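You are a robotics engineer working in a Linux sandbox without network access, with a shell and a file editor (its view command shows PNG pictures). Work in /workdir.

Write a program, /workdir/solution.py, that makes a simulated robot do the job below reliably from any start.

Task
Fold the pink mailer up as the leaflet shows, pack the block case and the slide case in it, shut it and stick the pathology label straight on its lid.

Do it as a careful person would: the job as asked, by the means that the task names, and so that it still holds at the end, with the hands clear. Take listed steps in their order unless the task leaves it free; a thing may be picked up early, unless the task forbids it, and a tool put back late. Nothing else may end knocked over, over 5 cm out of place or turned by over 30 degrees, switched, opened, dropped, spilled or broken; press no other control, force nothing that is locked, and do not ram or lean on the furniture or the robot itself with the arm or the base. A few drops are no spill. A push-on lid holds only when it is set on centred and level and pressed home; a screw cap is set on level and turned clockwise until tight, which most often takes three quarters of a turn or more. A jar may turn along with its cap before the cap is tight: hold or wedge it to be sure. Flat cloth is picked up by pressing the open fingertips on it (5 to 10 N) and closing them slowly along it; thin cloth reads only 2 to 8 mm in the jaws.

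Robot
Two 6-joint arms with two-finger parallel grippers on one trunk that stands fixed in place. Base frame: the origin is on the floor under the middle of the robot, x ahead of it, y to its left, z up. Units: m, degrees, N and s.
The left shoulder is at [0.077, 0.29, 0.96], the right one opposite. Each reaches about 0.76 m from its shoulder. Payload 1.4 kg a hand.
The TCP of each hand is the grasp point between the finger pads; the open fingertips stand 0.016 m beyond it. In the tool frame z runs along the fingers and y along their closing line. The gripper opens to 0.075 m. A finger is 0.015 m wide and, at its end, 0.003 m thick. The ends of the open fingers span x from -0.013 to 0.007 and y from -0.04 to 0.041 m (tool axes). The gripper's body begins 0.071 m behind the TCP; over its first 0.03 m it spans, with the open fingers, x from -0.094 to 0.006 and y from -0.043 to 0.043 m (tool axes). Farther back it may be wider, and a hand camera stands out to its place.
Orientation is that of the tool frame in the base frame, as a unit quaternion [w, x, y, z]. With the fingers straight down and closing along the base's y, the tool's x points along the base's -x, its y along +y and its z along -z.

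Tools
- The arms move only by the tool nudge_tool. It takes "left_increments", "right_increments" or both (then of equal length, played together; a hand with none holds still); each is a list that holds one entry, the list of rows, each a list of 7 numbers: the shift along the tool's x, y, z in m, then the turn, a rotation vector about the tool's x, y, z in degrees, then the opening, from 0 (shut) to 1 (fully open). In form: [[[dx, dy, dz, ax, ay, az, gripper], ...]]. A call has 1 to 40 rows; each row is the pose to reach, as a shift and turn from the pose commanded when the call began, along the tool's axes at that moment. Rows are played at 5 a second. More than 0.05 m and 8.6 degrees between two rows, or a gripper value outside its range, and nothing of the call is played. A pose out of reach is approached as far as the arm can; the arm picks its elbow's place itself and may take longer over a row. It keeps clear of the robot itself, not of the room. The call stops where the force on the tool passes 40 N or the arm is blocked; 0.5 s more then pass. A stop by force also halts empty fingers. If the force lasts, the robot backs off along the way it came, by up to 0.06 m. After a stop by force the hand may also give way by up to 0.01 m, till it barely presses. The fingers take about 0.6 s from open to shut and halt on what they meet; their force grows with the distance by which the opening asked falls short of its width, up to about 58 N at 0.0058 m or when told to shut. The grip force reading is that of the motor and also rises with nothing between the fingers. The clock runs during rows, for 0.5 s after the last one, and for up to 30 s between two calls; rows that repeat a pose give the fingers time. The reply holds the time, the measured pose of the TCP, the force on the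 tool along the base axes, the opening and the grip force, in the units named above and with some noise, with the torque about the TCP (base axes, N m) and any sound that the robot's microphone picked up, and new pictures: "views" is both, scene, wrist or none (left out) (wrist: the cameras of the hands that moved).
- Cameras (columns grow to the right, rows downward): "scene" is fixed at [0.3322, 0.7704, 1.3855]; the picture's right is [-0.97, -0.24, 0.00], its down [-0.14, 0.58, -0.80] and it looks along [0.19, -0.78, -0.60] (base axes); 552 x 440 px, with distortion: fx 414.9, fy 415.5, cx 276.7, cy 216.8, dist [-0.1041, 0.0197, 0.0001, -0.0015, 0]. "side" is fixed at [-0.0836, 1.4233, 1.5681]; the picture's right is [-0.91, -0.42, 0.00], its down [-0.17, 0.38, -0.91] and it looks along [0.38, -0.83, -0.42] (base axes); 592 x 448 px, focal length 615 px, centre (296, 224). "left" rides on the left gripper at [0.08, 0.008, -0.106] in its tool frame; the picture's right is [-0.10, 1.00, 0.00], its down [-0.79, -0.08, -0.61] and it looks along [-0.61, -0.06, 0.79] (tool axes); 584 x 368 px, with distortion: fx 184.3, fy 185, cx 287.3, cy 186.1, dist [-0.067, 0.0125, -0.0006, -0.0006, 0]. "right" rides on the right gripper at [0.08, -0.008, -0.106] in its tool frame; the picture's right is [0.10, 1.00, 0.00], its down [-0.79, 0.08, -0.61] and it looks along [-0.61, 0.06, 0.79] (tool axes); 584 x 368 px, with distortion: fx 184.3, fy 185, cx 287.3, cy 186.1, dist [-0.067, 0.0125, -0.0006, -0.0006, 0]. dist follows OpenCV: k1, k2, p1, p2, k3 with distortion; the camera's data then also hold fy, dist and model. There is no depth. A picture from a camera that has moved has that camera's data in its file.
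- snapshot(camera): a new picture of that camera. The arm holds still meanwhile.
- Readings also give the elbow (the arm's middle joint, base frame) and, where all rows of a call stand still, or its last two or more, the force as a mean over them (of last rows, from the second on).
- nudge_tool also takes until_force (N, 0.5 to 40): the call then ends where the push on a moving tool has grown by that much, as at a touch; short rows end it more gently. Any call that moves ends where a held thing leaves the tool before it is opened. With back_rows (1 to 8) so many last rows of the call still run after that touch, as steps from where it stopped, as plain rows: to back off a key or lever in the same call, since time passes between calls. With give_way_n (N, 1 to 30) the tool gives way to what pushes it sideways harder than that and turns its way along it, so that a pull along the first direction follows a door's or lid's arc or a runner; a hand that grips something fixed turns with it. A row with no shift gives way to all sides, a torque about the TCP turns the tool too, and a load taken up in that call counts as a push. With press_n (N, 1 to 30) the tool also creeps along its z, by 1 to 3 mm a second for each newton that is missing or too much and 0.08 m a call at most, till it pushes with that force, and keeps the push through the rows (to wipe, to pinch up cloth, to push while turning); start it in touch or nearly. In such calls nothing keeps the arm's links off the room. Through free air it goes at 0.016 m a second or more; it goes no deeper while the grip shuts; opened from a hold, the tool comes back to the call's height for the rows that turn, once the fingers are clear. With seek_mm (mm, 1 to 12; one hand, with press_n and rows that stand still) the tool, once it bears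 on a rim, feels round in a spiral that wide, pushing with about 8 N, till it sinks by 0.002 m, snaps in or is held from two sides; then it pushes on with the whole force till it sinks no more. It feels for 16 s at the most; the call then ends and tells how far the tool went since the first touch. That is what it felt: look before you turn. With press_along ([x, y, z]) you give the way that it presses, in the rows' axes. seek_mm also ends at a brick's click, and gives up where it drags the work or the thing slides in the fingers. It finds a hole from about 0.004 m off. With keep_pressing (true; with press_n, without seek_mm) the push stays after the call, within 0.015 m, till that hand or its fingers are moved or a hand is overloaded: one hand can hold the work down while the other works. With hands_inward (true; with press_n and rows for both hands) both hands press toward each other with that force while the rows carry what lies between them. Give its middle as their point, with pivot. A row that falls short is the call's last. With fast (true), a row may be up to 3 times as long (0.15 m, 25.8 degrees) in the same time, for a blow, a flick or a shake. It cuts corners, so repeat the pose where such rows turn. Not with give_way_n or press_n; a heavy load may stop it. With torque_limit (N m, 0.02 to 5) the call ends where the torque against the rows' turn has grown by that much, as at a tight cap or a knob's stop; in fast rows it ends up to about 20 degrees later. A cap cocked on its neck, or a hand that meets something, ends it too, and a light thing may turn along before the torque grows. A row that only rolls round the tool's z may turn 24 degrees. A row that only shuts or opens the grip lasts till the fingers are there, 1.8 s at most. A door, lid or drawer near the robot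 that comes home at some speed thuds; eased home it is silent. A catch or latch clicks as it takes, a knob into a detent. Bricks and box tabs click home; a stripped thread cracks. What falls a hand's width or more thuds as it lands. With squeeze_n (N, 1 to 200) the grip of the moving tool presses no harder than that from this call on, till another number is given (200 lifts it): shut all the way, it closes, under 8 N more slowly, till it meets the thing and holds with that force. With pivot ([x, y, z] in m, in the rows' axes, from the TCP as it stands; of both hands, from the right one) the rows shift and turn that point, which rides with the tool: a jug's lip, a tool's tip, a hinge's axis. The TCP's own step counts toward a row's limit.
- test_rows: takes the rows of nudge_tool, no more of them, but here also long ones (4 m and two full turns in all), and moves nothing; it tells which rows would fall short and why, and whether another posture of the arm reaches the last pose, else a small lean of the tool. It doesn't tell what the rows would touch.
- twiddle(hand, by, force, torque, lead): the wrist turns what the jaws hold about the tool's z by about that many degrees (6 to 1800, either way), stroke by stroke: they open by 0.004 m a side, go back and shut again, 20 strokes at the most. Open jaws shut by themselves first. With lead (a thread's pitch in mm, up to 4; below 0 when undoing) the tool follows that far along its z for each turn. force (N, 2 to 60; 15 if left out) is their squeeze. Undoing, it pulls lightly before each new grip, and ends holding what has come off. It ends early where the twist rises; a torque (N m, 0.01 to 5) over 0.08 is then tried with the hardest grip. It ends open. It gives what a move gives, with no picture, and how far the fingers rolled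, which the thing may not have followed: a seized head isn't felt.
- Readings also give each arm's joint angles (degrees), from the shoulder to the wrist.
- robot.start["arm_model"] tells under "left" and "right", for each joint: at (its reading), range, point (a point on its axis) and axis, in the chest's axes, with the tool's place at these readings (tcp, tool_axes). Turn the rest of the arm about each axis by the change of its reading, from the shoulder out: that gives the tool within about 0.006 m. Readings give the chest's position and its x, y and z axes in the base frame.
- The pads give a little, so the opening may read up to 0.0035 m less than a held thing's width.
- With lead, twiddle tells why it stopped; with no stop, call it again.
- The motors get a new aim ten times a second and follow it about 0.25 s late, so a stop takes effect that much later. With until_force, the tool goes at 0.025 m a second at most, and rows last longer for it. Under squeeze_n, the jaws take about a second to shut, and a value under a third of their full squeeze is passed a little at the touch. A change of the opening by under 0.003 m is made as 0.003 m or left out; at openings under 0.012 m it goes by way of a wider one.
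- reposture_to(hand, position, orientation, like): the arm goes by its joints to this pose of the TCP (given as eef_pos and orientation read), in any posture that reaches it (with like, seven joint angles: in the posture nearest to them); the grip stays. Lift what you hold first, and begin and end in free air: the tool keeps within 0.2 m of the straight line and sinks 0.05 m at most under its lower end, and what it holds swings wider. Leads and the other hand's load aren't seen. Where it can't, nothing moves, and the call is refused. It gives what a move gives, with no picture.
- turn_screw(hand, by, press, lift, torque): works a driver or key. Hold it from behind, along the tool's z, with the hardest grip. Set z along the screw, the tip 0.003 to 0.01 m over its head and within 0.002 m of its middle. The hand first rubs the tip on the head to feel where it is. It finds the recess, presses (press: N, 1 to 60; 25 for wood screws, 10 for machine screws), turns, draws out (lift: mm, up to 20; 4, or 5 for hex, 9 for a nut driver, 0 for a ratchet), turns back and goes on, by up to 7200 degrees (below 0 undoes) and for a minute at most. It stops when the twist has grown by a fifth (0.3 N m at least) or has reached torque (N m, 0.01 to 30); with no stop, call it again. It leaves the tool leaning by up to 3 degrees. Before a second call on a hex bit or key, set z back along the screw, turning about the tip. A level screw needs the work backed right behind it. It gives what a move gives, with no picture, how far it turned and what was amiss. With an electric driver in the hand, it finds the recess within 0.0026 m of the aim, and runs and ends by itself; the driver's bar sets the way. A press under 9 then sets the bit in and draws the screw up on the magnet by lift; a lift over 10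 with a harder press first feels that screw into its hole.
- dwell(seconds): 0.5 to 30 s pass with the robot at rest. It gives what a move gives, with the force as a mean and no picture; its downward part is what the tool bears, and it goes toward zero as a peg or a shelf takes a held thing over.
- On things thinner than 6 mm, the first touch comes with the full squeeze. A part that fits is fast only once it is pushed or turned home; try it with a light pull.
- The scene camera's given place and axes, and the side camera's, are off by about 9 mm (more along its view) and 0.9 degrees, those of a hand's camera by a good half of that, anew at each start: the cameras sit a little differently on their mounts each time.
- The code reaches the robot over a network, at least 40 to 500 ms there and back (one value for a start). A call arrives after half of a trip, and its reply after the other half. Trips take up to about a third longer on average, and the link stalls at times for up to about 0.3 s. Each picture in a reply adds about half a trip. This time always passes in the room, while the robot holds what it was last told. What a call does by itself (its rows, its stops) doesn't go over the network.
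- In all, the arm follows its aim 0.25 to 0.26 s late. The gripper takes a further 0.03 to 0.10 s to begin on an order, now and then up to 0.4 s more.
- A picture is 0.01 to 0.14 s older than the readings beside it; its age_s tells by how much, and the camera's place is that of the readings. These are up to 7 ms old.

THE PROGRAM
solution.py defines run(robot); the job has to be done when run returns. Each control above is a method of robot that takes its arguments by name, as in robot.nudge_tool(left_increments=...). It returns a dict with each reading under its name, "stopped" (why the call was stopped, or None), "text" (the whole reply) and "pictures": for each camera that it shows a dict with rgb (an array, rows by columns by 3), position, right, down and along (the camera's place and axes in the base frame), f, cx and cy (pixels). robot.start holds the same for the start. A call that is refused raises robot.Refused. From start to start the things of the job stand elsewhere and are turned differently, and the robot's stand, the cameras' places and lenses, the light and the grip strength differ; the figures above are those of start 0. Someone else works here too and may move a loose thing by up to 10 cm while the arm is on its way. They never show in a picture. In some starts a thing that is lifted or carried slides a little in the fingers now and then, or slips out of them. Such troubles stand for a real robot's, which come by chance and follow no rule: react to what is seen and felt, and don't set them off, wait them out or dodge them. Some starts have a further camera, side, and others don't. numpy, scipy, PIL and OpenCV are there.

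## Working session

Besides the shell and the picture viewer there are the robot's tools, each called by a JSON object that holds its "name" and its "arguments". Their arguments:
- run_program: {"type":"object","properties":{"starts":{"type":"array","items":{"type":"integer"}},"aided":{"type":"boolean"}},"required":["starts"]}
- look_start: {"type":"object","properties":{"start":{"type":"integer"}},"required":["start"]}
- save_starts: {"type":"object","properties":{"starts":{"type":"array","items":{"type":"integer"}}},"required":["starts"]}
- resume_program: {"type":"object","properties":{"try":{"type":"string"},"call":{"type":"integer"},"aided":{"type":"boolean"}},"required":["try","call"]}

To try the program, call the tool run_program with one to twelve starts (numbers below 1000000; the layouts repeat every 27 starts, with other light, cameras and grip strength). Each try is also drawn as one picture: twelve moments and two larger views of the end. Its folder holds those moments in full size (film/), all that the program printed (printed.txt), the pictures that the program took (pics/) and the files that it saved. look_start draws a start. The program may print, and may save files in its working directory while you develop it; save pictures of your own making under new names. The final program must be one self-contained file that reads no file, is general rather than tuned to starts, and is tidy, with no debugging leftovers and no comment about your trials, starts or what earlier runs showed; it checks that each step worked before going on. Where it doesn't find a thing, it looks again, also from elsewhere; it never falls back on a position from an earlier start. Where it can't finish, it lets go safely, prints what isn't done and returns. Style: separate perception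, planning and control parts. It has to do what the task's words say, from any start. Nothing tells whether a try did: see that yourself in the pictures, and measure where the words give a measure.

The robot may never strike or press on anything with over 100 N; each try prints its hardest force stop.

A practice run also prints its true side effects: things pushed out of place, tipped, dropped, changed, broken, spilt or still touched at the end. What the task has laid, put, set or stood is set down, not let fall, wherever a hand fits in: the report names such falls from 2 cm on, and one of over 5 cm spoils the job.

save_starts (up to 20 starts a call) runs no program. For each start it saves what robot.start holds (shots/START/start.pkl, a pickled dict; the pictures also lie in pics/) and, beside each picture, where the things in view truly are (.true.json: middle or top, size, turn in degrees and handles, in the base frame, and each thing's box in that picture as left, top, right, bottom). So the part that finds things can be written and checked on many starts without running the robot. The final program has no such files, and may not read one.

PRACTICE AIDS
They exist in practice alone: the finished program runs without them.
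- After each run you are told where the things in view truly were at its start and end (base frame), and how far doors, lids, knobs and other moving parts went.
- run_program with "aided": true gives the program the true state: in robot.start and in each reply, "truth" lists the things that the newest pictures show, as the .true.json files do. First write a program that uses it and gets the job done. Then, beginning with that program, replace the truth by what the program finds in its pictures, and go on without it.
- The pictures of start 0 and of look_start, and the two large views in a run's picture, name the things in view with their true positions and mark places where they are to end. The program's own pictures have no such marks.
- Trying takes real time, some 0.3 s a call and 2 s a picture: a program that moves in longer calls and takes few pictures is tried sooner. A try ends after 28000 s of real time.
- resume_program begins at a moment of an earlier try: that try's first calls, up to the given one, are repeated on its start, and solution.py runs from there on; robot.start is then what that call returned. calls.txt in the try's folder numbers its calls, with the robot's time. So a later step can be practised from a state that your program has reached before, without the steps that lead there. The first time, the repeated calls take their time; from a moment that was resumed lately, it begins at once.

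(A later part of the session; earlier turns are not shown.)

```bash
cd /workdir; cat src/g_job.py | head -420
```

```text
# ----------------------------------------------------------------------------------------------
# The job
# ----------------------------------------------------------------------------------------------

# How often a step of some kind may be tried, where that is not six times.
MOST_TRIES = {'sliding': 14, 'bending': 10, 'folding': 8, 'making': 4, 'packing': 9}


class Job(Skills):
    def __init__(self, robot):
        super().__init__(robot)
        self.done = set()
        self.tries = Counter()

    def is_placed(self, shift, swing):
        place, target = place_of(self.mailer), working_place(self.table, self.mailer)
        room, best = working_room(self.table, self.mailer, [place, target])
        return np.linalg.norm((place - target)[:2]) < shift and abs(wrap(place[2] - SQUARE)) < swing and room >= min(0, best - 6)

    def slide(self, force=4.0):
        """Drag the blank toward its working place under the shut fingers of both hands."""
        for hand, arm in self.arms.items():
            if arm.force.any():
                self.let_up(hand)
        start = self.mailer.place
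        stop = next_stop(self.table, self.mailer, working_place(self.table, self.mailer))
        end, rows = self.planner.stroke(self.table, self.mailer, stop)
        self.make_way('left', rows[0]['left'])
        for hand, tool in rows[0].items():
            self.travel(hand, shifted(tool, 25 * Z), 0.0)
        if not self.glance() or max(apart(start, self.mailer.place)) > 12:
            return self.look('left')
        self.arms.move(**{hand: [Way(tool, step=7), Way(force=-force * Z, rows=2)] for hand, tool in rows[0].items()})
        for hand in HANDS:
            self.eyes.note_touch(hand)
        self.arms.move(**{hand: [Way(after[hand], force=force * (0.6 * unit((after[hand] - before[hand])[:3, 3]) - Z), rows=1)
                                 for before, after in zip(rows, rows[1:])] for hand in HANDS})
        self.arms.move(**{hand: [Way(arm.tool, force=-force * Z, rows=1), Way(force=NO_FORCE, rows=2),
                                 Way(shifted(arm.tool, 45 * Z))] for hand, arm in self.arms.items()})
        self.mailer = Mailer(end, self.mailer.angles)
        if not self.glance():
            self.look('left')

    def harder(self, flap):
        """By how many newtons to push harder on the edge of a flap, if that has slipped from the finger before."""
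        self.tries[flap] += 1
        return 1.2 * min(self.tries[flap] - 1, 2)

    def holding_spot(self, hand):
        return apply(inverse(self.mailer.place) @ self.arms[hand].goal, TIP)[:2]

    def start_ear(self, hand, wall):
        """Bend a flat ear up from the table, far enough for a finger to get behind it later."""
        sign, name, (flip, angle) = SIDES[hand], f'{hand} {wall} ear', (1, 56) if wall == 'back' else (-1, 44)
        rotations = [aim(back, -sign * tilt) for back, tilt in LIFT_LEANS]
        if wall == 'back' and self.tries[f'bending the {name} up'] % 2 == 0:
            rotations.insert(0, turn(Z, -15 * sign) @ aim(0, -26 * sign))
        swings = [Swing(self.mailer, name, (128.3 * sign, 76 * flip), rotation, LIFT_GAP, (-25 * sign, 40 * flip)) for rotation in rotations]
        swing = self.hold_floor(OTHER[hand], 28, {swing: swing.catching(6, angle) for swing in swings})
        self.rise(hand, self.catch(hand, swing, 6.4 + self.harder(name), angle), 22)
        self.look(hand, {name: 18})

    def start_front(self, hand='left'):
        """Get a finger under the front wall where its bent ear leaves a gap, and bend the wall up."""
        sign, ear = SIDES[hand], f'{hand} front ear'
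        spot = np.interp(self.mailer.angles[ear], (20, 45, 80), (102, 91, 84)) * sign, -111.5
        swing = partial(Swing, name='front', spot=spot, rotation=aim(15, 0, 90 * sign), gap=70.0)
        self.hold_floor(OTHER[hand], 28, {None: swing(self.mailer, anchor=(60 * sign, 22)).catching(6, 62, ear)})
        anchor = self.holding_spot(OTHER[hand]) + (85 * sign, 0)
        self.rise(hand, self.catch(hand, swing(self.mailer, anchor=anchor), 5.5, 62), 30)
        self.look(hand, {'front': 25, ear: self.mailer.angles[ear] + 8})

    def push_front(self, angle, seconds, hand='left'):
        sign = SIDES[hand]
        swings = [Swing(self.mailer, 'front', (60 * sign, -114.5), aim(back, -10 * sign, 90 * sign)) for back in (15, 5)]
        self.push_over(hand, swings, partial(self.hold_floor, OTHER[hand], 28), 15, angle, seconds)

    def front_ear_scene(self, hand, wall, angle, lean, spin, gap=0.0, slant=0):
        sign, name = SIDES[hand], f'{hand} front ear'
        mailer = self.mailer.folded({'front': wall, name: angle})
        way = self.pinch_way(mailer, name, ((109 + slant / 3) * sign, slant / 5 - 99),
                             aim(lean, 0, sign * (spin - 90)) @ turn(Y, -slant))
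        return Scene(way._replace(gap=gap), mailer, (name, 'front'))

    def straighten_ear(self, hand):
        """Pinch a bent front ear and bend it back, or it would jam on the side wall's blank."""
        wall, ear = self.mailer.angles['front'], self.mailer.angles[f'{hand} front ear']
        scene = partial(self.front_ear_scene, hand)
        lean, flip = self.hold_floor(OTHER[hand], 28, {
            (lean, flip): [scene(wall, ear, lean, ear + flip, 36), scene(88, -26, 2, flip - 26)]
            for lean, flip in product(np.clip(90 - wall, 0, (30, 22)), (180, 0))})
        around = scene(wall, ear, lean, ear + flip, 36).way
        self.travel(hand, backed_off(around.tool, 35), around.gap, then=[
            around, scene(90 - lean, ear, lean, ear + flip, 10).way._replace(rows=4), Way(gap=0.0, rows=1), Way(rows=1)])
        self.check_pinch(hand)
        bent = scene(88, -26, 2, flip - 26).way
        self.arms.move(**{hand: [scene(88, ear / 2, 2, ear / 2 + flip).way._replace(force=self.turned(3 * Y)),
                                 bent._replace(force=self.turned(2 * Y))]})
        self.rise(hand, [Way(shifted(bent.tool, self.turned(-15 * Y)), 45.0, NO_FORCE, rows=3)], 40)
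        self.look(hand, {'front': max(wall, 48), f'{hand} front ear': -3})

    def set_front_ear(self, hand):
        """Pinch an ear of the standing front wall and turn it in, far enough for it to stay square."""
        start, wall = self.mailer.angles[f'{hand} front ear'], np.clip(self.mailer.angles['front'], 78, 90)

        def scene(slant, angle, spin=None, gap=0.0):
            leaning = np.interp(gap, (0, 17), (86 - slant / 3, wall))
            return self.front_ear_scene(hand, leaning, angle, 4 + slant / 3, spin or angle, gap, slant)

        slant, spin = self.hold_floor(OTHER[hand], 16, {
            (slant, spin): [scene(slant, 162), scene(slant, start, spin, 36), scene(slant, 90), scene(slant, 130)]
            for slant, spin in product((0, 10, 20), np.maximum(start, (30, 45)))}, enough=7 - self.planner.caution)
        inward = self.turned(SIDES[hand] * (start - spin) / 45 * X)
        around = Way(shifted(scene(slant, start, spin, 40).way.tool, self.turned(6 * sin(spin - start) * Y)), 40.0, step=8)
        self.travel(hand, backed_off(around.tool, 35), around.gap, then=[
            around, *(scene(slant, start + share * (spin - start), spin, 17 * (1 - share)).way._replace(force=share * inward, rows=2)
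                      for share in (0, 0.5, 1)), Way(rows=1)])
        self.check_pinch(hand)
        self.arms.move(**{hand: [scene(slant, angle).way for angle in np.linspace(spin, 162, 10)[1:]]})
        self.arms.wait(5)
        ways = [scene(slant, angle).way for angle in np.linspace(162, 92, 6)[1:]]
        self.rise(hand, [*ways, Way(gap=22.0, rows=1), Way(rows=1)], 35)
        self.look(hand, {f'{hand} front ear': 94})

    def set_back_ear(self, hand):
        """Fold an ear of the lying back wall over, far enough for it to stay square."""
        sign = SIDES[hand]
        swings = [Swing(self.mailer, f'{hand} back ear', (128.3 * sign, 80), aim(back, -sign * inward, sign * spin))
                  for back, inward, spin in ((15, 15, 0), (15, 25, 0), (30, 25, 45), (35, 30, 90))]
        self.push_over(hand, swings, partial(self.hold_floor, OTHER[hand], 20), 13, 166, 3)

    def square_front(self, hand):
        """Push the front wall upright: while it leans out, its ears stand too high for a side wall to lock over them."""
        sign = SIDES[hand]
        swings = [(Swing(self.mailer, 'front', (50 * sign, -114.5), aim(back, -inward * sign, spin * sign)),)
                  for spin, inward, back in product((90, 45), (10, 25), (15, 5))]
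        swing, = self.planner.choose(swings, lambda swing: self.planner.trial(
            hand, [swing.scene(swing.rolling(angle, 14, load=0.5), angle) for angle in (93, 58)]), enough=10)
        outside = Way(swing.rolling(58, 14).tool, 0.0, NO_FORCE, 10)
        self.travel(hand, backed_off(outside.tool, 35), 0.0, then=[outside, swing.rolling(93, 14, load=0.5), Way(rows=2)])
        self.rise(hand, [outside])

    def raise_back(self, hand='left'):
        """Pinch a back ear and turn the back wall up by it, as far as the wrist allows.

        Returns whether the wall stands; the hand then keeps hold of it."""
        sign, name = SIDES[hand], f'{hand} back ear'
        start, ear = self.mailer.angles['back'], self.mailer.angles[name]

        def scene(wall, lean, gap=0.0):
            swung = np.interp(wall, (start, start + 30), (ear, 76)) if start > 15 else ear
            mailer = self.mailer.folded({'back': wall, name: swung})
            rotation = turn(X, wall) @ aim(lean - start, sign * (swung - 90))
            force = -np.interp(wall, (0, 50, 85), (3, 7, 11)) * Z
            way = self.pinch_way(mailer, name, (113 * sign, 91), rotation, NO_FORCE if gap else force)
            return Scene(way._replace(gap=gap), mailer, (name,))

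        if not self.arms[OTHER[hand]].force.any() or start < 15:
            works = {None: [scene(86, start - 30)]}
            if self.mailer.angles[f'{OTHER[hand]} outer'] > 14:
                self.hold_wall(OTHER[hand], works)
            else:
                self.hold_down(OTHER[hand], [(-102 * sign, 10)], 24, works, (15, 25))
                self.square_front(hand)
        lean, end = self.planner.choose(
            [(lean, min(86, start + 64 - lean)) for lean in (-14, -8, -3, 2, 8, 14, 20)],
            lambda lean, end: (room + min(room, 5) * (end >= 86) for room in
                               self.planner.trial(hand, (scene(start, lean, 34), scene(end, lean)))), enough=11 + 5 * (start > 15))
        around, arm, away = scene(start, lean, 34).way, self.arms[hand], self.turned((0, -30, 40))
        if apart(arm.goal, around.tool)[0] < 25:
            self.arms.move(**{hand: [around]})
        else:
            self.travel(hand, shifted(around.tool, away), around.gap, then=[around])
        self.arms.settle(hand)
        self.arms.move(**{hand: [Way(gap=0.0, rows=1), Way(rows=1)]})
        if arm.width > THINNEST and apart(arm.tool, arm.goal)[0] < 10:
            with suppress(Failure):
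                self.arms.move(**{hand: [scene(wall, lean).way for wall in np.linspace(start, end, 9)]})
        if not arm.force.any() or arm.width < THINNEST:
            self.let_go(hand, around.gap, away)
            self.look(hand, {'back': start, name: ear})
            return False
        if end < 86:
            self.arms.wait(3)
            self.arms.move(**{hand: [*(scene(wall, lean).way for wall in np.linspace(end, rest_angle(end), 4)),
                                     Way(force=NO_FORCE, rows=1), Way(gap=around.gap, rows=1), Way(rows=1)]})
        self.mailer = scene(end if end >= 86 else rest_angle(end), lean).mailer
        return end >= 86

    def start_side(self, hand):
        """Bend a side wall up from the table while the other hand holds the box."""
        sign, holder = SIDES[hand], self.holding_spot(OTHER[hand])
        swings = [(Swing(self.mailer, f'{hand} outer', (215 * sign, -10), aim(back, -sign * tilt), LIFT_GAP, holder),)
                  for back, tilt in LIFT_LEANS]
        swing, = self.planner.choose(swings, lambda swing: self.planner.trial(hand, swing.catching(5, 54, f'{hand} inner')))
        self.rise(hand, self.catch(hand, swing, 4.5 + 0.8 * self.harder(swing.name), 54))
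        self.look(hand, {swing.name: 18, f'{hand} top': 3})

    def roll_over(self, hand):
        """Raise a side wall and roll its inner half down over the ears, between the two fingers.

        Returns whether it went all the way."""
        sign, arm = SIDES[hand], self.arms[hand]
        outer, top, inner = (f'{hand} {part}' for part in ('outer', 'top', 'inner'))
        start, bent = min(self.mailer.angles[outer], 90), min(self.mailer.angles[top] + self.mailer.angles[inner], 140)

        def scene(wall, over, lean, load=1.0):
            mailer = self.mailer.folded({outer: wall, top: over / 2, inner: over / 2})
            frames, early, straddling = mailer.frames(), wall + over < 75, over > 64
            tilt = np.interp(over, (45, 65, 85, 105, 125), (15, 25, 20, 10, 0))
            gap = np.interp(over, (65, 85, 105, 125, 145, 162, 178), (64, 60, 53, 43, 31, 20, 10))
            gap = gap if straddling else np.interp(wall + over, (45, 125), (10, 62))
            rotation = aim(lean * np.interp(wall, (30, 80), (0.3, 1)), -sign * (tilt + 0.8 * (90 - wall) * straddling))
            point = apply(frames[inner], (sign * (215 if early else 198), -6, -1.25))
            tool = reaching(self.turned(rotation), point, np.array([7, sign * (gap / 2 + 1.25), -1 if early else 16]))
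            push = frames[outer][:3, 2] * (wall - start) / 50 if straddling and wall < 90 else frames[inner][:3, 2]
            force = load * crease_moment(top) / (48 if straddling or wall >= 90 else 115) * push
            return Scene(Way(tool, gap, force, 8), mailer, (outer, top, inner, f'{hand} front ear', f'{hand} back ear'))

        path = [(start, bent)] + [(wall, max(bent, over)) for wall, over in ((32, 16), (45, 22), (62, 28), (78, 36), (90, 45))
                                  if wall > min(start + 5, 89)]
        rolling = [(90, over) for over in (65, 85, 105, 125, 145, 162, 178) if over > bent]

        def behind(lean, back):
            way, mailer, touched = scene(start, bent, lean)
            tool = backed_off(shifted(way.tool, self.turned((sign * (6 if 64 < bent < 140 else 13), 0, 0))), back)
            return Scene(Way(tool, way.gap, NO_FORCE, 10), mailer, touched)

        lean, = self.planner.choose([(30,), (26,), (36,), (20,), (42,)], lambda lean: self.planner.trial(
            hand, [*(scene(*point, lean) for point in (path + rolling)[::-1]), behind(lean, 35)]), enough=8)
        self.travel(hand, *behind(lean, 35).way[:2], then=[behind(lean, 0).way, scene(start, bent, lean, 0.3).way])
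        for part in (path[1:], rolling[:-4], rolling[-4:-2], rolling[-2:]):
            self.arms.move(**{hand: [Way(), *(scene(*point, lean).way for point in part)]})
            if arm.tool[2, 3] - arm.goal[2, 3] > 20:
                return False
        return True

    def lock_side(self, hand, clicks):
        """Squeeze a rolled wall lightly near its foot and slide the pads down it, until its tab clicks into the slot."""
        arm, floor = self.arms[hand], self.mailer.place[2, 3]
        top = shifted(arm.tool, (floor + 24 - apply(arm.tool, TIP)[2]) * Z)
        down, squeeze = unit(top[:3, 2] - Z), 12
        for _ in range(4):
            if self.arms.clicks > clicks or arm.width < 4:
                break
            self.arms.move(**{hand: [Way(arm.tool, force=NO_FORCE, rows=2), Way(gap=16.0, rows=1), Way(top, step=8)]})
            self.arms.jaws(hand, 0.0, 3, squeeze_n=squeeze)
            grip = arm.grip
            for depth in (3, 8, 13, 19) if grip < 28 else ():
                if self.arms.clicks > clicks or apply(arm.tool, TIP)[2] < floor + 8 or np.linalg.norm(arm.felt) > 33:
                    break
                self.arms.move(**{hand: [Way(shifted(top, depth * down), force=min(1.3 * grip, 30) * down, rows=3)]})
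            squeeze = float(np.clip(squeeze + 0.6 * (21 - grip), 8, 22))
        self.arms.move(options={'squeeze_n': 200}, **{hand: [Way(arm.tool, 0.0, -16 * Z, rows=3)]})

    def press_side(self, hand):
        """Press on the top of a rolled wall whose tab has entered the slot without locking."""
        sign = SIDES[hand]
        creases = {f'{hand} outer': 90, f'{hand} top': 80, f'{hand} inner': 100}
        self.mailer = self.mailer.folded(creases)
        tools = [(self.mailer.place @ reaching(aim(back, -sign * inward, spin), (80.5 * sign, -5, RIM)),)
                 for back, inward, spin in product((10, 20), (10, 20), (90 * sign, 0))]
        tool, = self.planner.choose(tools, lambda tool: self.planner.trial(hand, [Scene(Way(tool, 0.0, -16 * Z), self.mailer, (*creases,))]))
        self.travel(hand, shifted(tool, 20 * Z), 0.0, then=[Way(tool, step=6), Way(force=-16 * Z, rows=5), Way(rows=2)])
        self.let_up(hand)

    def close_side(self, hand):
        """Make a side wall while the other hand holds the box.

        Without a click, the wall counts as locked only if it stays shut by itself again and again."""
        creases, clicks, stayed = [f'{hand} {part}' for part in ('outer', 'top', 'inner')], self.arms.clicks, 0
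        for _ in range(9):
            if self.mailer.point(creases[2], 215 * SIDES[hand], 0)[2] - self.mailer.place[2, 3] < 18 and self.mailer.angles[creases[0]] < 45:
                self.start_side(hand)
                continue
            stayed = stayed + 1 if sum(self.mailer.angles[name] for name in creases) > 255 else 0
            with suppress(Failure):
                if stayed % 2:
                    self.press_side(hand)
                elif self.roll_over(hand):
                    self.lock_side(hand, clicks)
            if self.arms.clicks > clicks or stayed == 4:
                break
            self.let_go(hand, STROKE)
            self.look(hand, dict(zip(creases, (50, 50, 20))))
        else:
            raise Failure(f'the {hand} side wall does not lock')
        self.done.add(f'{hand} side')
        self.mailer = self.mailer.folded({**dict(zip(creases, (90, 86, 94))), 'front': 89, 'back': 88,
                                          f'{hand} front ear': 90, f'{hand} back ear': 90})

    def close_right(self):
        """Hold the back wall up with the left hand while the right side is rolled over its ear."""
        if not any(self.raise_back() for _ in range(6)):
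            raise Failure('the back wall does not come up')
        self.let_go('right', self.arms['right'].gap + 26 * (self.mailer.angles['right outer'] > 14))
        self.look('right', {'back': 86})
        if self.mailer.angles['back'] < 75:
            raise Failure('the back wall has slipped')
        self.close_side('right')
        self.let_go('left', 18, self.turned((-10, -25, 50)))
        self.look('left')

    def close_left(self):
        if not self.arms['right'].force.any():
            self.hold_wall('right', {None: []})
        self.close_side('left')
        for hand in HANDS:
            away = -80 * self.arms[hand].goal[:3, 2]
            self.make_way(hand, self.retreat(hand, away))
            self.let_go(hand, 24, away)
        self.look('left', {'left outer': 90, 'right outer': 90})

    def shift_box(self, hand='left'):
        """Slide the box by its front wall to where both hands reach all around it."""
        arm, target = self.arms[hand], flat_pose(*working_place(self.table, self.mailer), self.mailer.place[2, 3])
        if self.arms[OTHER[hand]].force.any():
            self.withdraw()
        self.hold_wall(hand, {None: []})
        end = target @ inverse(self.mailer.place) @ arm.goal
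        self.make_way(hand, end)
        self.arms.move(**{hand: [Way(force=-1 * Z, rows=2), Way(end, step=12)]})
        self.mailer = Mailer(target, self.mailer.angles)
        self.let_go(hand, 26, 45 * Z)
        self.look(hand)

    def home(self, name):
        return self.mailer.place @ pose(turn(Z, -90), (*PLACES[name], CARD))

    def plan_grip(self, hand, name, case):
        """The hand's way round a case, and the case's pose once the jaws have squared it."""
        def squared(skew, flip):
            return foot @ pose(turn(Z, flip)) @ reaching(turn(Z, skew), CASE_GRIP, CASE_GRIP)

        def around(place, play, tilt, lean):
            return Way(place @ reaching(turn(Z, 90) @ aim(lean, tilt), CASE_GRIP, PAD), min(SIZES[name][1] + play, STROKE), step=10)

        def ways(skew, flip, *leans):
            return around(squared(skew, flip), 20 + abs(skew) / 2, *leans), around(self.home(name), 12, *leans)

        def trial(*option):
            for way, heights, margin in zip(ways(*option), ((0, 50), (3, 50)), (18, -40)):
                for stance in (Stance(self.arms[hand], shifted(way.tool, height * Z), way.gap) for height in heights):
                    yield self.planner.room(stance, self.mailer, None, ())
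                    yield self.mailer.distance(apply(stance.tool, BODY_CLOUD)) - margin

        foot, crowded = base_of(name, case), self.room_round(name, case) < 16
        options = [(skew, flip, *leans) for skew, flip, leans in product((0, -15, 15, -30, 30), (0, 180), GRIP_LEANS)]
        option = self.planner.choose(options, trial, enough=3 - self.planner.caution)
        if (crowded or min(trial(*option)) < 1) and self.tries[f'packing the {name}'] < 4:
            raise NoRoom(f'the {name} lies too close to something')
        return ways(*option)[0], squared(*option[:2]) @ inverse(foot) @ case

    def room_round(self, name, case):
        """How far a case would lie from everything else."""
        self.planner.obstacles.pop(name, None)
        cloud = apply(case, block_cloud(SIZES[name]))
        return min([self.mailer.distance(cloud), *self.planner.clearances(cloud)])

    def drag_free(self, hand, name):
        """Drag a case that cannot be taken where it lies, under the shut fingers, to a roomier and nearer place."""
        case = self.things[name]
        top = apply(case, SIZES[name][2] * Z)
        reach = top - shoulder(hand)
        shift = max((50 * turn(Z, heading) @ X for heading in range(0, 360, 20)), key=lambda shift: (
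            min(self.room_round(name, shifted(case, shift)), 35) - 0.3 * np.linalg.norm(reach + shift)))
        tools = [(reaching(turn(Z, np.degrees(np.arctan2(-reach[0], reach[1]))) @ aim(lean, 0, 90), top),) for lean in (20, 32, 44, 56)]
        tool, = self.planner.choose(tools, lambda tool: self.planner.trial(
            hand, [Scene(Way(shifted(tool, share * shift), 0.0, NO_FORCE), self.mailer, ()) for share in (0, 1)]))
        self.travel(hand, backed_off(tool, 35), 0.0, then=[Way(tool, step=7), Way(force=-5 * Z, rows=2)])
        self.rise(hand, [Way(shifted(tool, shift), force=3 * unit(shift) - 5 * Z, step=8), Way(force=NO_FORCE, rows=2)], 50)
        self.spot(name)

    def pack(self, name, hand='right'):
        """Take a case by its long sides and set it down on the box's floor."""
        arm = self.arms[hand]
        self.park(OTHER[hand])
        if name not in self.things and self.is_packed(hand, name):
            return self.done.add(name)
        try:
            case = self.hover(name, lambda place: shifted(self.plan_grip(hand, name, place)[0].tool, 45 * Z), STROKE)
        except NoRoom:
            return self.drag_free(hand, name)
        around, case = self.plan_grip(hand, name, case)
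        self.arms.move(**{hand: [around._replace(tool=shifted(around.tool, 36 * Z)), Way(rows=1), around]})
        if arm.lag[2] > 12:
            self.rise(hand, [], 70)
            self.spot(name)
            return self.drag_free(hand, name)
        self.arms.settle(hand)
        self.arms.jaws(hand, 0.0, 3, squeeze_n=25)
        width, held = arm.width, inverse(arm.tool) @ case
        del self.things[name]
        try:
            self.check_hold(hand, name)
            self.arms.move(hold=0, **{hand: [Way(shifted(arm.tool, 50 * Z), step=14)]})
            self.check_hold(hand, name)
            target = self.home(name) @ inverse(base_of(name, case)) @ case @ inverse(held)
            self.travel(hand, shifted(target, self.turned((0, -25, 90))), 0.0, load=apply(held, block_cloud(SIZES[name])))
            self.glance()
            self.check_hold(hand, name)
            seen = fit_thing(self.eyes.take(hand), name, arm.tool @ held)
            target = self.home(name) @ inverse(base_of(name, seen.place if seen.support > CLEARLY else arm.tool @ held)) @ arm.tool
            self.arms.move(**{hand: [Way(shifted(target, self.turned((0, 2, height))), step=12) for height in (70, 10)]})
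            self.check_hold(hand, name)
            self.arms.move(**{hand: [*(Way(shifted(target, self.turned((0, SHOVES[name], height))), step=5) for height in (8, 0)),
                                     Way(force=-2 * Z, rows=2)]})
        except Failure:
            if arm.width > 12:
                self.travel(hand, shifted(case @ inverse(held), 30 * Z), 0.0, then=[Way(case @ inverse(held), step=6)])
            raise
        finally:
            self.arms.jaws(hand, width + 12, 3, squeeze_n=200)
            self.arms.move(hold=0, **{hand: [Way(force=NO_FORCE, rows=1), Way(shifted(arm.goal, self.turned((0, -12 - SHOVES[name], 85))), step=14)]})
        if self.is_packed(hand, name):
            self.done.add(name)

    def check_hold(self, hand, name):
        if self.arms[hand].width < 12:
            raise Failure(f'the {name} is not in the hand')
```

```bash
cd /workdir; cat src/g_job.py | tail -n +421; cat dev/rt.py; cat dev/ed.py; cat mk; cat dev/all.sh
```

```text
    def is_packed(self, hand, name):
        floor = self.mailer.point('floor', *PLACES[name], CARD)
        views = [viewpoint(facing(hand, *view), floor, 290) for view in TOP_VIEWS]
        return any(lies_in(*self.eyes.take(hand), name, self.mailer) for _ in self.visit(hand, views))

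    def start_tuck(self, hand='right'):
        """Pinch the tuck flap from the side and fold it, though not so far that it loses its spring."""
        sign, start = SIDES[hand], self.mailer.angles['tuck']

        def scene(angle, slant, end, rest=start, gap=0.0):
            strain = np.clip((angle - rest) / (end - rest), 0, 1)
            mailer = self.mailer.folded({'tuck': angle, 'lid': self.mailer.angles['lid'] - 9 * strain})
            frame = mailer.frames()['tuck']
            along = -sign * cos(slant) * X - sin(slant) * Y
            edge = sign * sin(slant) * X - cos(slant) * Y
            tool = reaching(np.column_stack([edge, np.cross(along, edge), along]), (54 * sign, 240, HALF_CARD), PAD)
            return Scene(Way(frame @ tool, gap, self.turned(3.3 * strain * Y), 8), mailer, ('tuck',))

        slant, end = self.hold_wall(OTHER[hand], {
            (slant, end): [scene(end, slant, end), scene(start, slant, end, gap=30)]
            for end, slant in product((88, 80, 72), (12, 22))})
        around = scene(start, slant, end, gap=30).way
        self.travel(hand, backed_off(around.tool, 45), around.gap, then=[around])
        self.arms.settle(hand)
        self.arms.move(**{hand: [Way(gap=0.0, rows=1), Way(rows=1)]})
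        self.check_pinch(hand)
        self.arms.move(**{hand: [scene(angle, slant, end).way for angle in np.linspace(start, end, 8)[1:]]})
        self.arms.wait(3)
        rest = rest_angle(end) + 4
        ways = [scene(angle, slant, end, rest).way for angle in np.linspace(end, rest, 4)[1:]]
        self.arms.move(hold=0, **{hand: [*ways, Way(gap=24.0, rows=1), Way(rows=1), Way(backed_off(ways[-1].tool, 45))]})
        self.look(hand, {'tuck': rest})

    def set_wing(self, hand):
        """Fold a wing of the lid so far that it stays leaning inward, where it will bear the tuck flap."""
        sign = SIDES[hand]
        if self.arms[hand].force.any():
            self.let_go(hand, 26, 45 * Z)
        swings = [Swing(self.mailer, f'{hand} wing', (126.5 * sign, 178), turn(Z, sign * heading) @ aim(pitch, 0, spin * sign), sway=8)
                  for heading, pitch, spin in product((50, 40), (60, 50, 70), (90, 0))]
        self.push_over(hand, swings, partial(self.hold_wall, OTHER[hand]), 20, 170, 4, load=0.7, beyond=7)

    def lid_scene(self, rotation, lid, tuck, distance, gap, force):
        """One fingertip on the tuck flap, so far from its crease, or else the other one on the lid."""
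        mailer = self.mailer.folded({'lid': lid, 'tuck': tuck})
        point = mailer.point('tuck' if distance > 0 else 'lid', 0, 214 + distance, 0)
        tool = reaching(self.turned(rotation), point, np.array([7, -np.sign(distance * rotation[1, 1]) * gap / 2, 19]))
        return Scene(Way(tool, gap, self.turned(force), 7), mailer, ('tuck', 'lid', 'front'))

    def tuck_in(self, hand, rotation, fork=42.0):
        """Fold the tuck flap against the wings with the front fingertip, push the open jaws over the
        wedge that flap and lid then make, and lead the flap in behind the front wall."""
        arm, start, rest = self.arms[hand], self.mailer.angles['lid'], self.mailer.angles['tuck']

        def folding(tuck, distance, load):
            load = min(load, np.interp(tuck - rest, (4, 12, 22, 33), (1, 2.5, 4, 4.7)))
            lid = max(start, 0) + np.interp(load, (1, 2.5, 4, 4.7), (4, 8, 11, 13.5)) if load else start
            force = turn(X, lid + min(tuck / 2 - 45, 6)) @ (0, 0, -load)
            distance -= 4 * (rest > 65 and tuck < 100)
            return self.lid_scene(rotation, lid, tuck, distance, np.interp(tuck, (85, 105), (66, 48)), force).way

        def leading(lid):
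            pitch = max(lid - 40, 0)
            depth = fork * cos(lid - pitch) / sin(115) - 2.5
            return self.lid_scene(turn(X, pitch) @ rotation, lid, 115, depth, fork, turn(X, lid) @ (0, -2, -7)).way

        if start > 38:
            raise Failure('the lid is too far down for the tuck flap to pass the front wall')
        first, wedged = folding(rest, 43, 0), max(start, 0) + 16
        seen = self.approach(hand, shifted(first.tool, self.turned((0, 8, 22))), first.gap)
        behind = (seen.point('tuck', 0, 260) - self.mailer.point('tuck', 0, 260)) @ self.turned(Y)
        self.mailer = Mailer(shifted(self.mailer.place, self.turned(np.clip(behind, -8, 8) * Y)), self.mailer.angles)
        path = [folding(rest, 43, 0)] + [folding(max(rest + 4, tuck), distance, load) for tuck, distance, load in (
            (52, 45, 1), (60, 47, 2.5), (70, 48, 4), (81, 48, 4.2), (92, 47, 4.2), (104, 45, 4.7), (115, 44, 4.7))]
        for ways, lid, tuck in ((path[:6], wedged - 6, 90), ([*path[6:], leading(wedged), leading(wedged + 6)], wedged + 6, 115)):
            self.follow(hand, ways)
            self.look(OTHER[hand], {'lid': lid, 'tuck': tuck})
            if self.mailer.angles['tuck'] < tuck - 20:
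                raise Failure('the tuck flap has slipped from the finger')
        lagging = (leading(68) for _ in range(3) if arm.lag[2] > 5)
        self.follow(hand, chain(map(leading, np.linspace(wedged + 13, 68, 6)), lagging), Z)
        self.mailer = Mailer(shifted(self.mailer.place, arm.lag * (1, 1, 0)), self.mailer.angles)

    def shut_lid(self, hand):
        """Tuck the flap in and press the lid home with the rear fingertip."""
        sign, arm, start = SIDES[hand], self.arms[hand], self.mailer.angles['lid']

        def pressing(rotation, lid, pitch, gap, force):
            return self.lid_scene(turn(X, pitch) @ rotation, lid, 95, -38, gap, -force * Z)

        self.withdraw()
        rotation, = self.planner.choose([(aim(0, -sign * inward, 90 * sign),) for inward in (25, 35, 15, 45)], lambda rotation: (
            self.planner.trial(hand, [self.lid_scene(rotation, start, 25, 60, 66, NO_FORCE), pressing(rotation, 68, 28, 42, 7)])))
        presses = [(75, 5, 66, 4), (83, 8, 68, 5), (90, 10, 68, 8), (90, 10, 68, 15)]
        if start > 59 and self.mailer.angles['tuck'] > 80:
            first = pressing(rotation, start, 5, 66, 0).way
            self.travel(hand, shifted(first.tool, 25 * Z), first.gap, then=[first])
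        else:
            self.tuck_in(hand, rotation)
            presses = [(69, 16, 43, 4), (71, 4, 50, 4), *presses]
        for point in presses:
            self.arms.move(**{hand: [pressing(rotation, *point).way]})
            if apply(arm.tool, TIP)[2] < self.mailer.place[2, 3] + RIM - 18:
                raise Failure('the finger has slipped off the lid')
            if arm.lag[2] > 14:
                raise Failure('the lid does not go down')
        self.arms.wait(8)
        if apply(arm.tool, TIP)[2] < self.mailer.place[2, 3] + RIM - 3.5:
            self.done.add('lid pressed')
        self.let_up(hand)
        self.rise(hand, [], 40)
        self.look(hand, {'lid': 91, 'tuck': 89})

    def take_label(self, hand='right'):
        """Pinch the label's overhanging end and peel it off the feeder."""
        hold = reaching(aim(60, 0, 90), (0, 13 - SIZES['label'][1] / 2, 0))
        label = self.hover('label', lambda place: place @ shifted(backed_off(hold, 45), 20 * Z), 30.0)
        self.planner.obstacles.pop('label', None)
        around = label @ shifted(hold, (0, -2, -4))
        self.arms.move(**{hand: [Way(backed_off(around, 35), step=10), Way(around, step=8)]})
        self.arms.settle(hand)
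        self.arms.move(**{hand: [Way(label @ hold, rows=2)]})
        self.arms.jaws(hand, 0.0, 3)
        self.arms.move(**{hand: [Way(label @ shifted(hold, (0, -back, up)), step=6)
                                 for back, up in ((2, 12), (12, 30), (35, 55), (50, 80))]})
        if fit_thing(self.eyes.take(hand), 'label', label).support < CLEARLY + 0.1:
            self.done.add('label taken')

    def on_lid(self, rotation, y, z=0, with_point=TIP):
        """The pose that brings a point of the tool over the middle line of the label's place."""
        return self.mailer.place @ reaching(rotation, np.r_[PLACES['label'], RIM] + (0, y, z), with_point)

    def presser(self, hand, beside):
        """A way to hold the fingers that press on the label."""
        def trial(rotation):
            yield self.planner.room(Stance(self.arms[hand], self.on_lid(rotation, 12), 0.0, -6 * Z), self.mailer, beside, ('lid',))

        return self.planner.choose([(aim(back, inward, -spin),) for back, inward, spin in
                                    product((0, -12, 12), (35, 45, 25), (0, 45, 90))], trial)[0]

    def lay_label(self, hand='right'):
        """Set the label's far end on the lid, roll the rest down, and let go while the other hand presses it."""
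        other, pitch, free, half = OTHER[hand], 55, 74, SIZES['label'][1] / 2
        droop = 90 - pitch + 6

        def held(slope, gap=0.0):
            reach, rotation = free * np.interp(slope, (0, droop), (0.985, 1)), aim(pitch, 0, 90)
            return self.on_lid(rotation, half - reach * cos(slope), reach * sin(slope), TIP - np.sign(rotation[2, 1]) * gap / 2 * Y)

        self.park(other)
        self.travel(hand, shifted(held(droop), 55 * Z), 0.0)
        if not self.glance():
            self.look(other)
        self.travel(hand, shifted(held(droop), 55 * Z), 0.0, then=[Way(shifted(held(droop), 22 * Z), step=8)])
        self.arms.settle(hand)
        hanging = shifted(self.on_lid(turn(X, -droop), half, 0, half * Y), self.arms[hand].tool[:3, 3] - held(droop)[:3, 3])
        seen = self.find_label(other, hanging, 8)
        wanted, found = (flat_pose(*apply(place, half * Y)[:2], yaw_of(place), 0) for place in (hanging, seen))
        correction = wanted @ inverse(found)
        rotation = self.presser(other, Stance(self.arms[hand], held(3)))
        self.arms.move(**{hand: [Way(shifted(correction @ held(droop), 10 * Z), step=6)]})
        self.arms.settle(hand)
        self.done.add('label laid')
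        self.arms.move(**{hand: [Way(correction @ held(slope), step=4) for slope in (droop, droop - 8, 25, 18, 12, 7, 3)]})
        self.travel(other, self.on_lid(rotation, 22, 25), 0.0, then=[Way(self.on_lid(rotation, 22), step=7), Way(force=-6 * Z, rows=2)])
        self.arms.move(**{hand: [Way(correction @ held(3, 12), 12.0, rows=3)] + [
            Way(shifted(correction @ held(3, 12), self.turned(shift)), step=step)
            for shift, step in (((0, -20, 0), 4), ((0, -40, 20), 6), ((90, -40, 40), 20))]})
        self.let_up(other)

    def press_label(self, hand='left'):
        """Dab the label down from end to end, and see how it lies."""
        self.park(OTHER[hand])
        rotation = self.presser(hand, None)
        self.approach(hand, self.on_lid(rotation, 34, 30), 0.0)
        for y in (34, 17, 0, -17, -34):
            self.arms.move(**{hand: [Way(self.on_lid(rotation, y, 16)), Way(self.on_lid(rotation, y), step=6), Way(force=-6 * Z, rows=2),
                                     Way(rows=2), Way(force=NO_FORCE, rows=1), Way(self.on_lid(rotation, y, 22))]})
        self.look(hand)
        wanted = self.on_lid(np.eye(3), 0, 0, np.zeros(3))
        offset, slant = apart(self.find_label(hand, wanted, 1), wanted)
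        self.done.add('label pressed')
        if offset > 15 or slant > 7:
            print(f'The label lies {offset:.0f} mm and {slant:.0f} degrees off its place.')

    def find_label(self, hand, place, tilt):
        """The label's pose near an expected one."""
        tools = [viewpoint(facing(hand, *view), place[:3, 3], distance) for distance, view in product((240, 290), LABEL_VIEWS)]
        for _ in self.visit(hand, tools, ousting=False):
            seen = fit_thing(self.eyes.take(hand), 'label', place, tilt)
            if seen.support > CLEARLY:
                return seen.place
        raise Failure('the label is not where it should be')

    def steps(self):
        """The steps that are still needed, in order: what each does, how, and the creases that it moves."""
        angles, done = self.mailer.angles, self.done
        if 'right side' not in done:
            if angles['back'] < 10 and not self.is_placed(*((16, 5) if angles['left front ear'] < 9 > angles['front'] else (24, 7))):
                yield 'sliding the blank into place', self.slide, []
            if len(self.eyes.series) < 2:
                yield 'studying the blank', self.study, []
            for name in SIZES:
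                if name not in self.things:
                    yield f'finding the {name}', partial(self.spot, name), []
            if angles['front'] < 70:
                if angles['front'] < 16:
                    if angles['left front ear'] < 9:
                        yield 'bending a front ear up', partial(self.start_ear, 'left', 'front'), ['left front ear']
                    yield 'bending the front wall up', self.start_front, ['front']
                for hand in HANDS:
                    if angles[f'{hand} front ear'] > 6:
                        if angles['front'] < 36:
                            yield 'raising the front wall', partial(self.push_front, 92, 1), ['front']
                        yield f'straightening the {hand} front ear', partial(self.straighten_ear, hand), ['front', f'{hand} front ear']
                yield 'folding the front wall', partial(self.push_front, 150, 6), ['front']
            for hand in HANDS:
                front, back = f'{hand} front ear', f'{hand} back ear'
                if angles[front] < 78:
                    yield f'folding the {front}', partial(self.set_front_ear, hand), [front]
                if angles[back] < 10:
                    yield f'bending the {back} up', partial(self.start_ear, hand, 'back'), [back]
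                if angles[back] < 72:
                    yield f'folding the {back}', partial(self.set_back_ear, hand), [back]
            yield 'making the back and right walls', self.close_right, ['back', 'right outer', 'right top', 'right inner']
        if 'left side' not in done:
            yield 'making the left wall', self.close_left, ['left outer', 'left top', 'left inner']
        if angles['lid'] < 12 and not self.is_placed(*((35, 10) if angles['tuck'] < 30 else (55, 16))):
            yield 'sliding the box into place', self.shift_box, []
        for name in CASES:
            if name not in done:
                yield f'packing the {name}', partial(self.pack, name), []
        if angles['lid'] < 84:
            if angles['tuck'] < 30:
                yield 'folding the tuck flap', self.start_tuck, ['tuck']
            for hand in SIDES:
                wing = f'{hand} wing'
                if angles[wing] < (95 if angles['tuck'] < 62 and self.tries[f'folding the {wing}'] < 2 else 84):
                    yield f'folding the {wing}', partial(self.set_wing, hand), [wing]
        if angles['lid'] < 84 or 'lid pressed' not in done:
            yield 'shutting the lid', partial(self.shut_lid, HANDS[self.tries['shutting the lid'] % 2]), ['lid', 'tuck']
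        for result, name, action in (('label taken', 'peeling the label off', self.take_label),
                                     ('label laid', 'laying the label on the lid', self.lay_label),
                                     ('label pressed', 'pressing the label down', self.press_label)):
            if result not in done:
                yield name, action, []

    def attempt(self, action, creases):
        """Do a step; if it goes wrong, let go and see how things stand."""
        try:
            for hand, arm in self.arms.items():
                if arm.adrift and not arm.force.any():
                    self.park(hand)
            action()
            self.planner.caution = 0
        except Failure:
            self.planner.caution += 7
            self.withdraw()
            self.look('left', {name: self.mailer.angles[name] for name in creases})

    def work(self):
        self.survey()
        while step := next(self.steps(), None):
            name, action, creases = step
            self.tries[name] += 1
            if self.tries[name] > MOST_TRIES.get(name.split()[0], 6):
                raise Failure(f'{name} did not work')
            self.attempt(action, creases)


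def run(robot):
    job = Job(robot)
    try:
        job.work()
    except (Failure, robot.Refused) as failure:
        left = [name for name, _, _ in job.steps()] if job.table else ['everything']
        print(f'Stopped: {failure}. Not done: {", ".join(left)}.')
    job.withdraw()
exec(open('/workdir/dev/lib.py').read())
def job_from(path):
    d=pickle.load(open('/workdir/runs/'+path+'.pkl','rb')); job=Job(_R(pickle.load(open('/workdir/shots/0/start.pkl','rb'))))
    job.mailer=Mailer(*d['mailer']); job.table=Table.__new__(Table); job.table.__dict__=d['table']; job.things=d['things']; job.done=d['done']; job.planner.obstacles=d['obstacles']
    for h in HANDS: job.arms[h].__dict__.update(d['arms'][h])
    return job
G='/workdir/src/g_job.py'; F='/workdir/src/f_skills.py'; P='/workdir/src/e_plan.py'; C='/workdir/src/c_ctl.py'; D='/workdir/src/d_see.py'; A='/workdir/src/a_geom.py'; H='/workdir/src/h.py'
def sub(path,old,new,cnt=1):
    s=open(path).read(); assert old in s,(path,old[:70]); open(path,'w').write(s.replace(old,new,cnt))
def between(path,a,b,new):
    s=open(path).read(); i=s.index(a); j=s.index(b,i); open(path,'w').write(s[:i]+new+s[j:])
#!/bin/bash
# ./mk main.py : builds solution.py from the modules, the harness and a main
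cd /workdir; cat src/[a-g]_*.py src/h.py $1 > solution.py; python3 -m py_compile solution.py
#!/bin/bash
# fake-run layouts; prints one line each
cp /workdir/solution.py /tmp/sol_all.py
printf "%s\n" "$@" | OMP_NUM_THREADS=1 OPENBLAS_NUM_THREADS=1 SOL=/tmp/sol_all.py xargs -P2 -I{} sh -c 'timeout 400 python3 /workdir/dev/fake.py {} > /tmp/fake_{}.out 2>&1'
for s in "$@"; do f=/tmp/fake/$s/log.txt
 echo "$s: slides $(grep -c '== sliding' $f) at $(grep -A40 '== raising the front' $f | grep -m1 SEE | grep -o '\[[^]]*\]' | head -1) then $(grep SEE $f | tail -1| grep -o '\[[^]]*\]' | head -1) $(tail -1 $f | cut -c8-22) $(head -c 90 /tmp/fake_$s.out) $(grep FAILURE $f | sort | uniq -c | sort -rn | head -3 | cut -c6-90 | tr '\n' ';') $(grep -c '!! arms' $f)!"
done
```

```bash
cd /workdir; cat src/c_ctl.py; ls runs | tail -30; grep -n "BOARD\|HEIGHTS" src/[a-d]*.py
```

```text
# ----------------------------------------------------------------------------------------------
# Control
# ----------------------------------------------------------------------------------------------

# A place on a path: the tool's true pose, the gap of the jaws, the force that the tips are to
# exert, and the mm per row or the number of rows in which to get there. None keeps what was.
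Way = namedtuple('Way', 'tool gap force step rows', defaults=(None, None, None, 20.0, None))
NO_FORCE = np.zeros(3)


def read_tool(reply, hand):
    w, x, y, z = reply[f'{hand}_orientation']
    return pose(Rotation.from_quat([x, y, z, w]).as_matrix(), np.multiply(reply[f'{hand}_eef_pos'], 1000))


class Arm:
    """One arm's readings, its last orders and what is known of its errors."""

    def __init__(self, hand, reply):
        self.hand = hand
        self.offsets = np.zeros(6)
        self.read(reply)
        self.restart(read_tool(reply, hand))
        self.gap, self.adrift = self.width, False

    def read(self, reply):
        self.joints = solve(self.hand, read_tool(reply, self.hand))
        self.width = reply[f'{self.hand}_grip_width'] * 1000
        self.grip = reply[f'{self.hand}_grip_force']
        self.felt = np.array(reply[f'{self.hand}_ft_force'])

    def restart(self, command):
        self.command, self.goal, self.force, self.lead = command, self.tool, NO_FORCE, np.zeros(6)

    def correct(self, offsets):
        """Take on a better estimate of how the joints stand off their readings."""
        self.offsets = offsets
        self.goal = self.tool

    @property
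    def tool(self):
        return forward(self.hand, self.joints + self.offsets)

    @property
    def lag(self):
        """Where the fingertips stand from where they are meant to be."""
        return apply(self.tool, TIP) - apply(self.goal, TIP)

    def expand(self, ways):
        """One (tool, gap, force) for each row."""
        rows, (tool, gap, force) = [], (self.goal, self.gap, self.force)
        for way in ways:
            end = [old if new is None else new for old, new in zip((tool, gap, force), way)]
            distance, angle = apart(tool, end[0])
            count = way.rows or max(1, int(np.ceil(max(distance / way.step, angle / 7))))
            for share in np.arange(1, count + 1) / count:
                rows.append((blend(tool, end[0], share), gap + (end[1] - gap) * share,
                             force + (end[2] - force) * share))
            tool, gap, force = end
        return rows

    def commands(self, rows):
        """The poses to order so that the soft, sticking joints follow the rows."""
        if self.force.any():
            joints, lead = solve(self.hand, self.goal) - self.offsets, self.lead
        else:
            joints = self.joints
            lead = np.clip(solve(self.hand, self.command) - joints, -JOINT_PLAY, JOINT_PLAY)
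        commands = []
        for tool, gap, force in rows:
            if joint_room(self.hand, tool) < -6:
                raise Failure(f'a pose is out of the {self.hand} arm\'s reach')
            true = solve(self.hand, tool)
            lead = np.clip(lead + 10 * (true - self.offsets - joints), -JOINT_PLAY, JOINT_PLAY)
            joints = true - self.offsets
            aim = joints + lead
            if force.any():
                aim = aim + yielding(self.hand, true, force)
            commands.append((forward(self.hand, np.clip(aim, *(JOINT_RANGE + (0.5, -0.5)).T)), gap))
        (self.goal, self.gap, self.force), self.lead = rows[-1], lead
        return commands


class Arms(dict):
    """Moves both arms along paths."""

    def __init__(self, robot):
        super().__init__({hand: Arm(hand, robot.start) for hand in HANDS})
        self.robot = robot
        self.clicks = 0

    def take(self, reply):
        for hand, arm in self.items():
            arm.read(reply)
            if reply['stopped']:
                arm.command, arm.adrift = read_tool(reply, hand), True
        return self.listen(reply)

    def listen(self, reply):
        self.clicks += 'click' in reply['text']
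        return reply

    def snapshot(self, hand):
        return self.listen(self.robot.snapshot(camera=hand))['pictures'][hand]

    def move(self, hold=1, options=None, **paths):
        plans = {hand: self[hand].expand(ways) for hand, ways in paths.items()}
        count = max(map(len, plans.values())) + hold
        plans = {hand: self[hand].commands(rows + rows[-1:] * (count - len(rows)))
                 for hand, rows in plans.items()}
        self.send([dict(zip(plans, row)) for row in zip(*plans.values())], options or {})

    def jaws(self, hand, gap, rows=2, **options):
        """Open or shut the jaws and leave the arm as it is."""
        self[hand].gap = gap
        self.send([{hand: (self[hand].command, gap)}] * rows, options)

    def orders(self):
        return {hand: (arm.command, arm.gap) for hand, arm in self.items()}

    def send(self, rows, options):
        """Play rows to their end. A stop makes both arms go slack, so an idle one is then ordered anew."""
        idle = {hand: order for hand, order in self.orders().items() if hand not in rows[0]}
        try:
            for _ in range(len(rows) // 30 + 8):
                rows = self.shortened(rows)
                played, stopped = self.play(rows[:40], options)
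                rows = [{**idle, **row} if stopped else row for row in rows[played:]]
                if not rows:
                    return
            raise Failure('a move was stopped again and again')
        except Failure:
            for hand, arm in self.items():
                if hand in idle:
                    self.nudge(self.shortened([idle, idle]), {})
                else:
                    arm.restart(arm.command)
            raise

    def shortened(self, rows):
        """The rows, split where a step would be too long."""
        parted, last = [], {hand: self[hand].command for hand in rows[0]}
        for row in rows:
            lengths = [apart(last[hand], row[hand][0]) for hand in row]
            parts = int(max(max(distance / 48, angle / 8.4) for distance, angle in lengths)) + 1
            parted += [{hand: (blend(last[hand], tool, (part + 1) / parts), gap) for hand, (tool, gap) in row.items()}
                       for part in range(parts)]
            last = {hand: row[hand][0] for hand in row}
        return parted

    def nudge(self, rows, options):
        increments = {f'{hand}_increments': [[
            [*map(float, to_twist(inverse(self[hand].command) @ tool) / (1000, 1000, 1000, 1, 1, 1)),
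             float(np.clip(gap / STROKE, 0, 1))] for tool, gap in (row[hand] for row in rows)]] for hand in rows[0]}
        for hand in rows[0]:
            self[hand].command = rows[-1][hand][0]
        return self.take(self.robot.nudge_tool(**increments, **options))

    def play(self, rows, options):
        """Make one call. Returns how many rows are done with, and whether it was stopped.

        Card that slips off a finger stops a call, and a row that falls short ends it."""
        before = {hand: (self[hand].command, None) for hand in rows[0]}
        reply = self.nudge(rows, options)
        if reply['stopped']:
            slipped = re.search(r'row (\d+).*held thing left', reply['stopped'])
            if not slipped:
                raise Failure(f'a move was {reply["stopped"]}')
            return int(slipped[1]) - 1, True
        misses = re.findall(r'(left|right) hand out of reach.*?row (\d+).*?short by ([\d.]+) m', reply['text'])
        if not misses:
            return len(rows), False
        last, lacks = int(misses[0][1]), {hand: 1000 * float(metres) for hand, _, metres in misses}
        for hand, (tool, _) in rows[last - 1].items():
            start = [before, *rows][last - 1][hand][0]
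            self[hand].command = blend(tool, start, min(1, lacks.get(hand, 0) / (apart(tool, start)[0] + 1e-3)))
            self[hand].adrift = True
        if max(lacks.values()) > 12:
            raise Failure('a move fell short')
        return last, False

    def realign(self, hand):
        """After a row fell short, the pose that the robot holds is known only roughly. It lies midway
        between where the sticking joints come to rest from one side and from the other."""
        arm, rests = self[hand], []
        joints = solve(hand, arm.command)
        for side in (1, -1):
            self.send([{hand: (forward(hand, joints + side * off), arm.gap)} for off in (3, 3, 2.2, 1.5, 1, 0.5, 0, 0)], {})
            rests.append(arm.joints)
        arm.command, arm.adrift = forward(hand, np.mean(rests, 0)), False

    def settle(self, *hands, within=2.5):
        """Repeat the goal until the readings agree with it."""
        for _ in range(2):
            off = [hand for hand in hands if np.linalg.norm(self[hand].lag) > within]
            if not off:
                break
            self.move(**{hand: [Way()] for hand in off})

    def wait(self, seconds):
        orders = self.orders()
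        if self.take(self.robot.dwell(seconds=seconds))['stopped']:
            self.send([orders] * 5 * int(seconds), {})


083_start61
083_start62
083_start64
083_start73
083_start79
083_start80
084_start107
084_start81
084_start84
084_start88
084_start90
084_start92
084_start93
084_start94
084_start95
084_start96
084_start97
084_start99
085_start101
085_start102
085_start103
085_start104
085_start105
085_start106
085_start63
085_start86
085_start89
085_start90
085_start94
085_start98
src/a_geom.py:165:HEIGHTS = {'block case': 8, 'slide case': 8, 'label': 83}
src/a_geom.py:166:BOARD_SIZE, BOARD_FROM_LABEL = (160, 320), (0, -50, 0)
```

```bash
cd /workdir; f=$(ls -d runs/085_start101); ls $f | head -50; tail -25 $f/log.txt | cut -c1-260
```

```text
calls.txt
ck_104.pkl
ck_115.pkl
ck_130.pkl
ck_141.pkl
ck_150.pkl
ck_161.pkl
ck_170.pkl
ck_18.pkl
ck_184.pkl
ck_195.pkl
ck_235.pkl
ck_261.pkl
ck_27.pkl
ck_274.pkl
ck_278.pkl
ck_285.pkl
ck_49.pkl
ck_63.pkl
ck_74.pkl
ck_82.pkl
ck_88.pkl
film
film.png
log.txt
looks
pics
printed.txt
solution.py
 FAILURE no free way for the right hand route<travel<park
   297 travel<park L[-318 -102 176] e[0.3 -1.0 -0.0] F[0 -1 -1] w26.5
   298 travel<visit L[-82 -115 114] e[-2.3 -3.4 -1.4] F[1 1 -0] w26.5
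 SEE#46 0.16 2s NONE
   301 travel<visit L[-63 -33 171] e[-0.0 0.8 -3.3] F[-0 -1 -1] w26.5
 SEE#47 0.19 2s NONE
   304 travel<visit L[-81 -63 155] e[-1.2 -1.5 0.2] F[0 2 1] w26.5
 SEE#48 0.14 2s NONE
 FAILURE no free way for the right hand route<travel<visit
 FAILURE no free way for the right hand route<travel<visit
 FAILURE no free way for the right hand route<travel<visit
 FAILURE no free way for the right hand route<travel<visit
 FAILURE no free way for the right hand route<travel<visit
 FAILURE no free way for the right hand route<travel<visit
 FAILURE no free way for the right hand route<travel<visit
   307 travel<park L[-319 -102 173] e[-1.0 -0.4 -2.2] F[0 -2 -0] w26.5
 FAILURE no free way for the right hand route<travel<visit
 FAILURE no free way for the right hand route<travel<visit
 FAILURE no free way for the right hand route<travel<visit
 FAILURE no free way for the right hand route<travel<visit
 FAILURE the mailer is not to be seen look
   308 travel<park L[-318 -102 177] e[0.1 -0.7 1.5] F[-1 1 -1] w26.5
 FAILURE no free way for the right hand route<travel<park
   309 travel<park L[-318 -101 174] e[-0.3 -0.1 -1.7] F[1 -1 -0] w26.5
== end call 309 760s M(405 52 15|-85 t15) F=90? B=90 RFE=90 RBE=90 RO=90 RT=81 RI=99 LFE=89? LBE=90? LO=90? LT=83? LI=96?
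```

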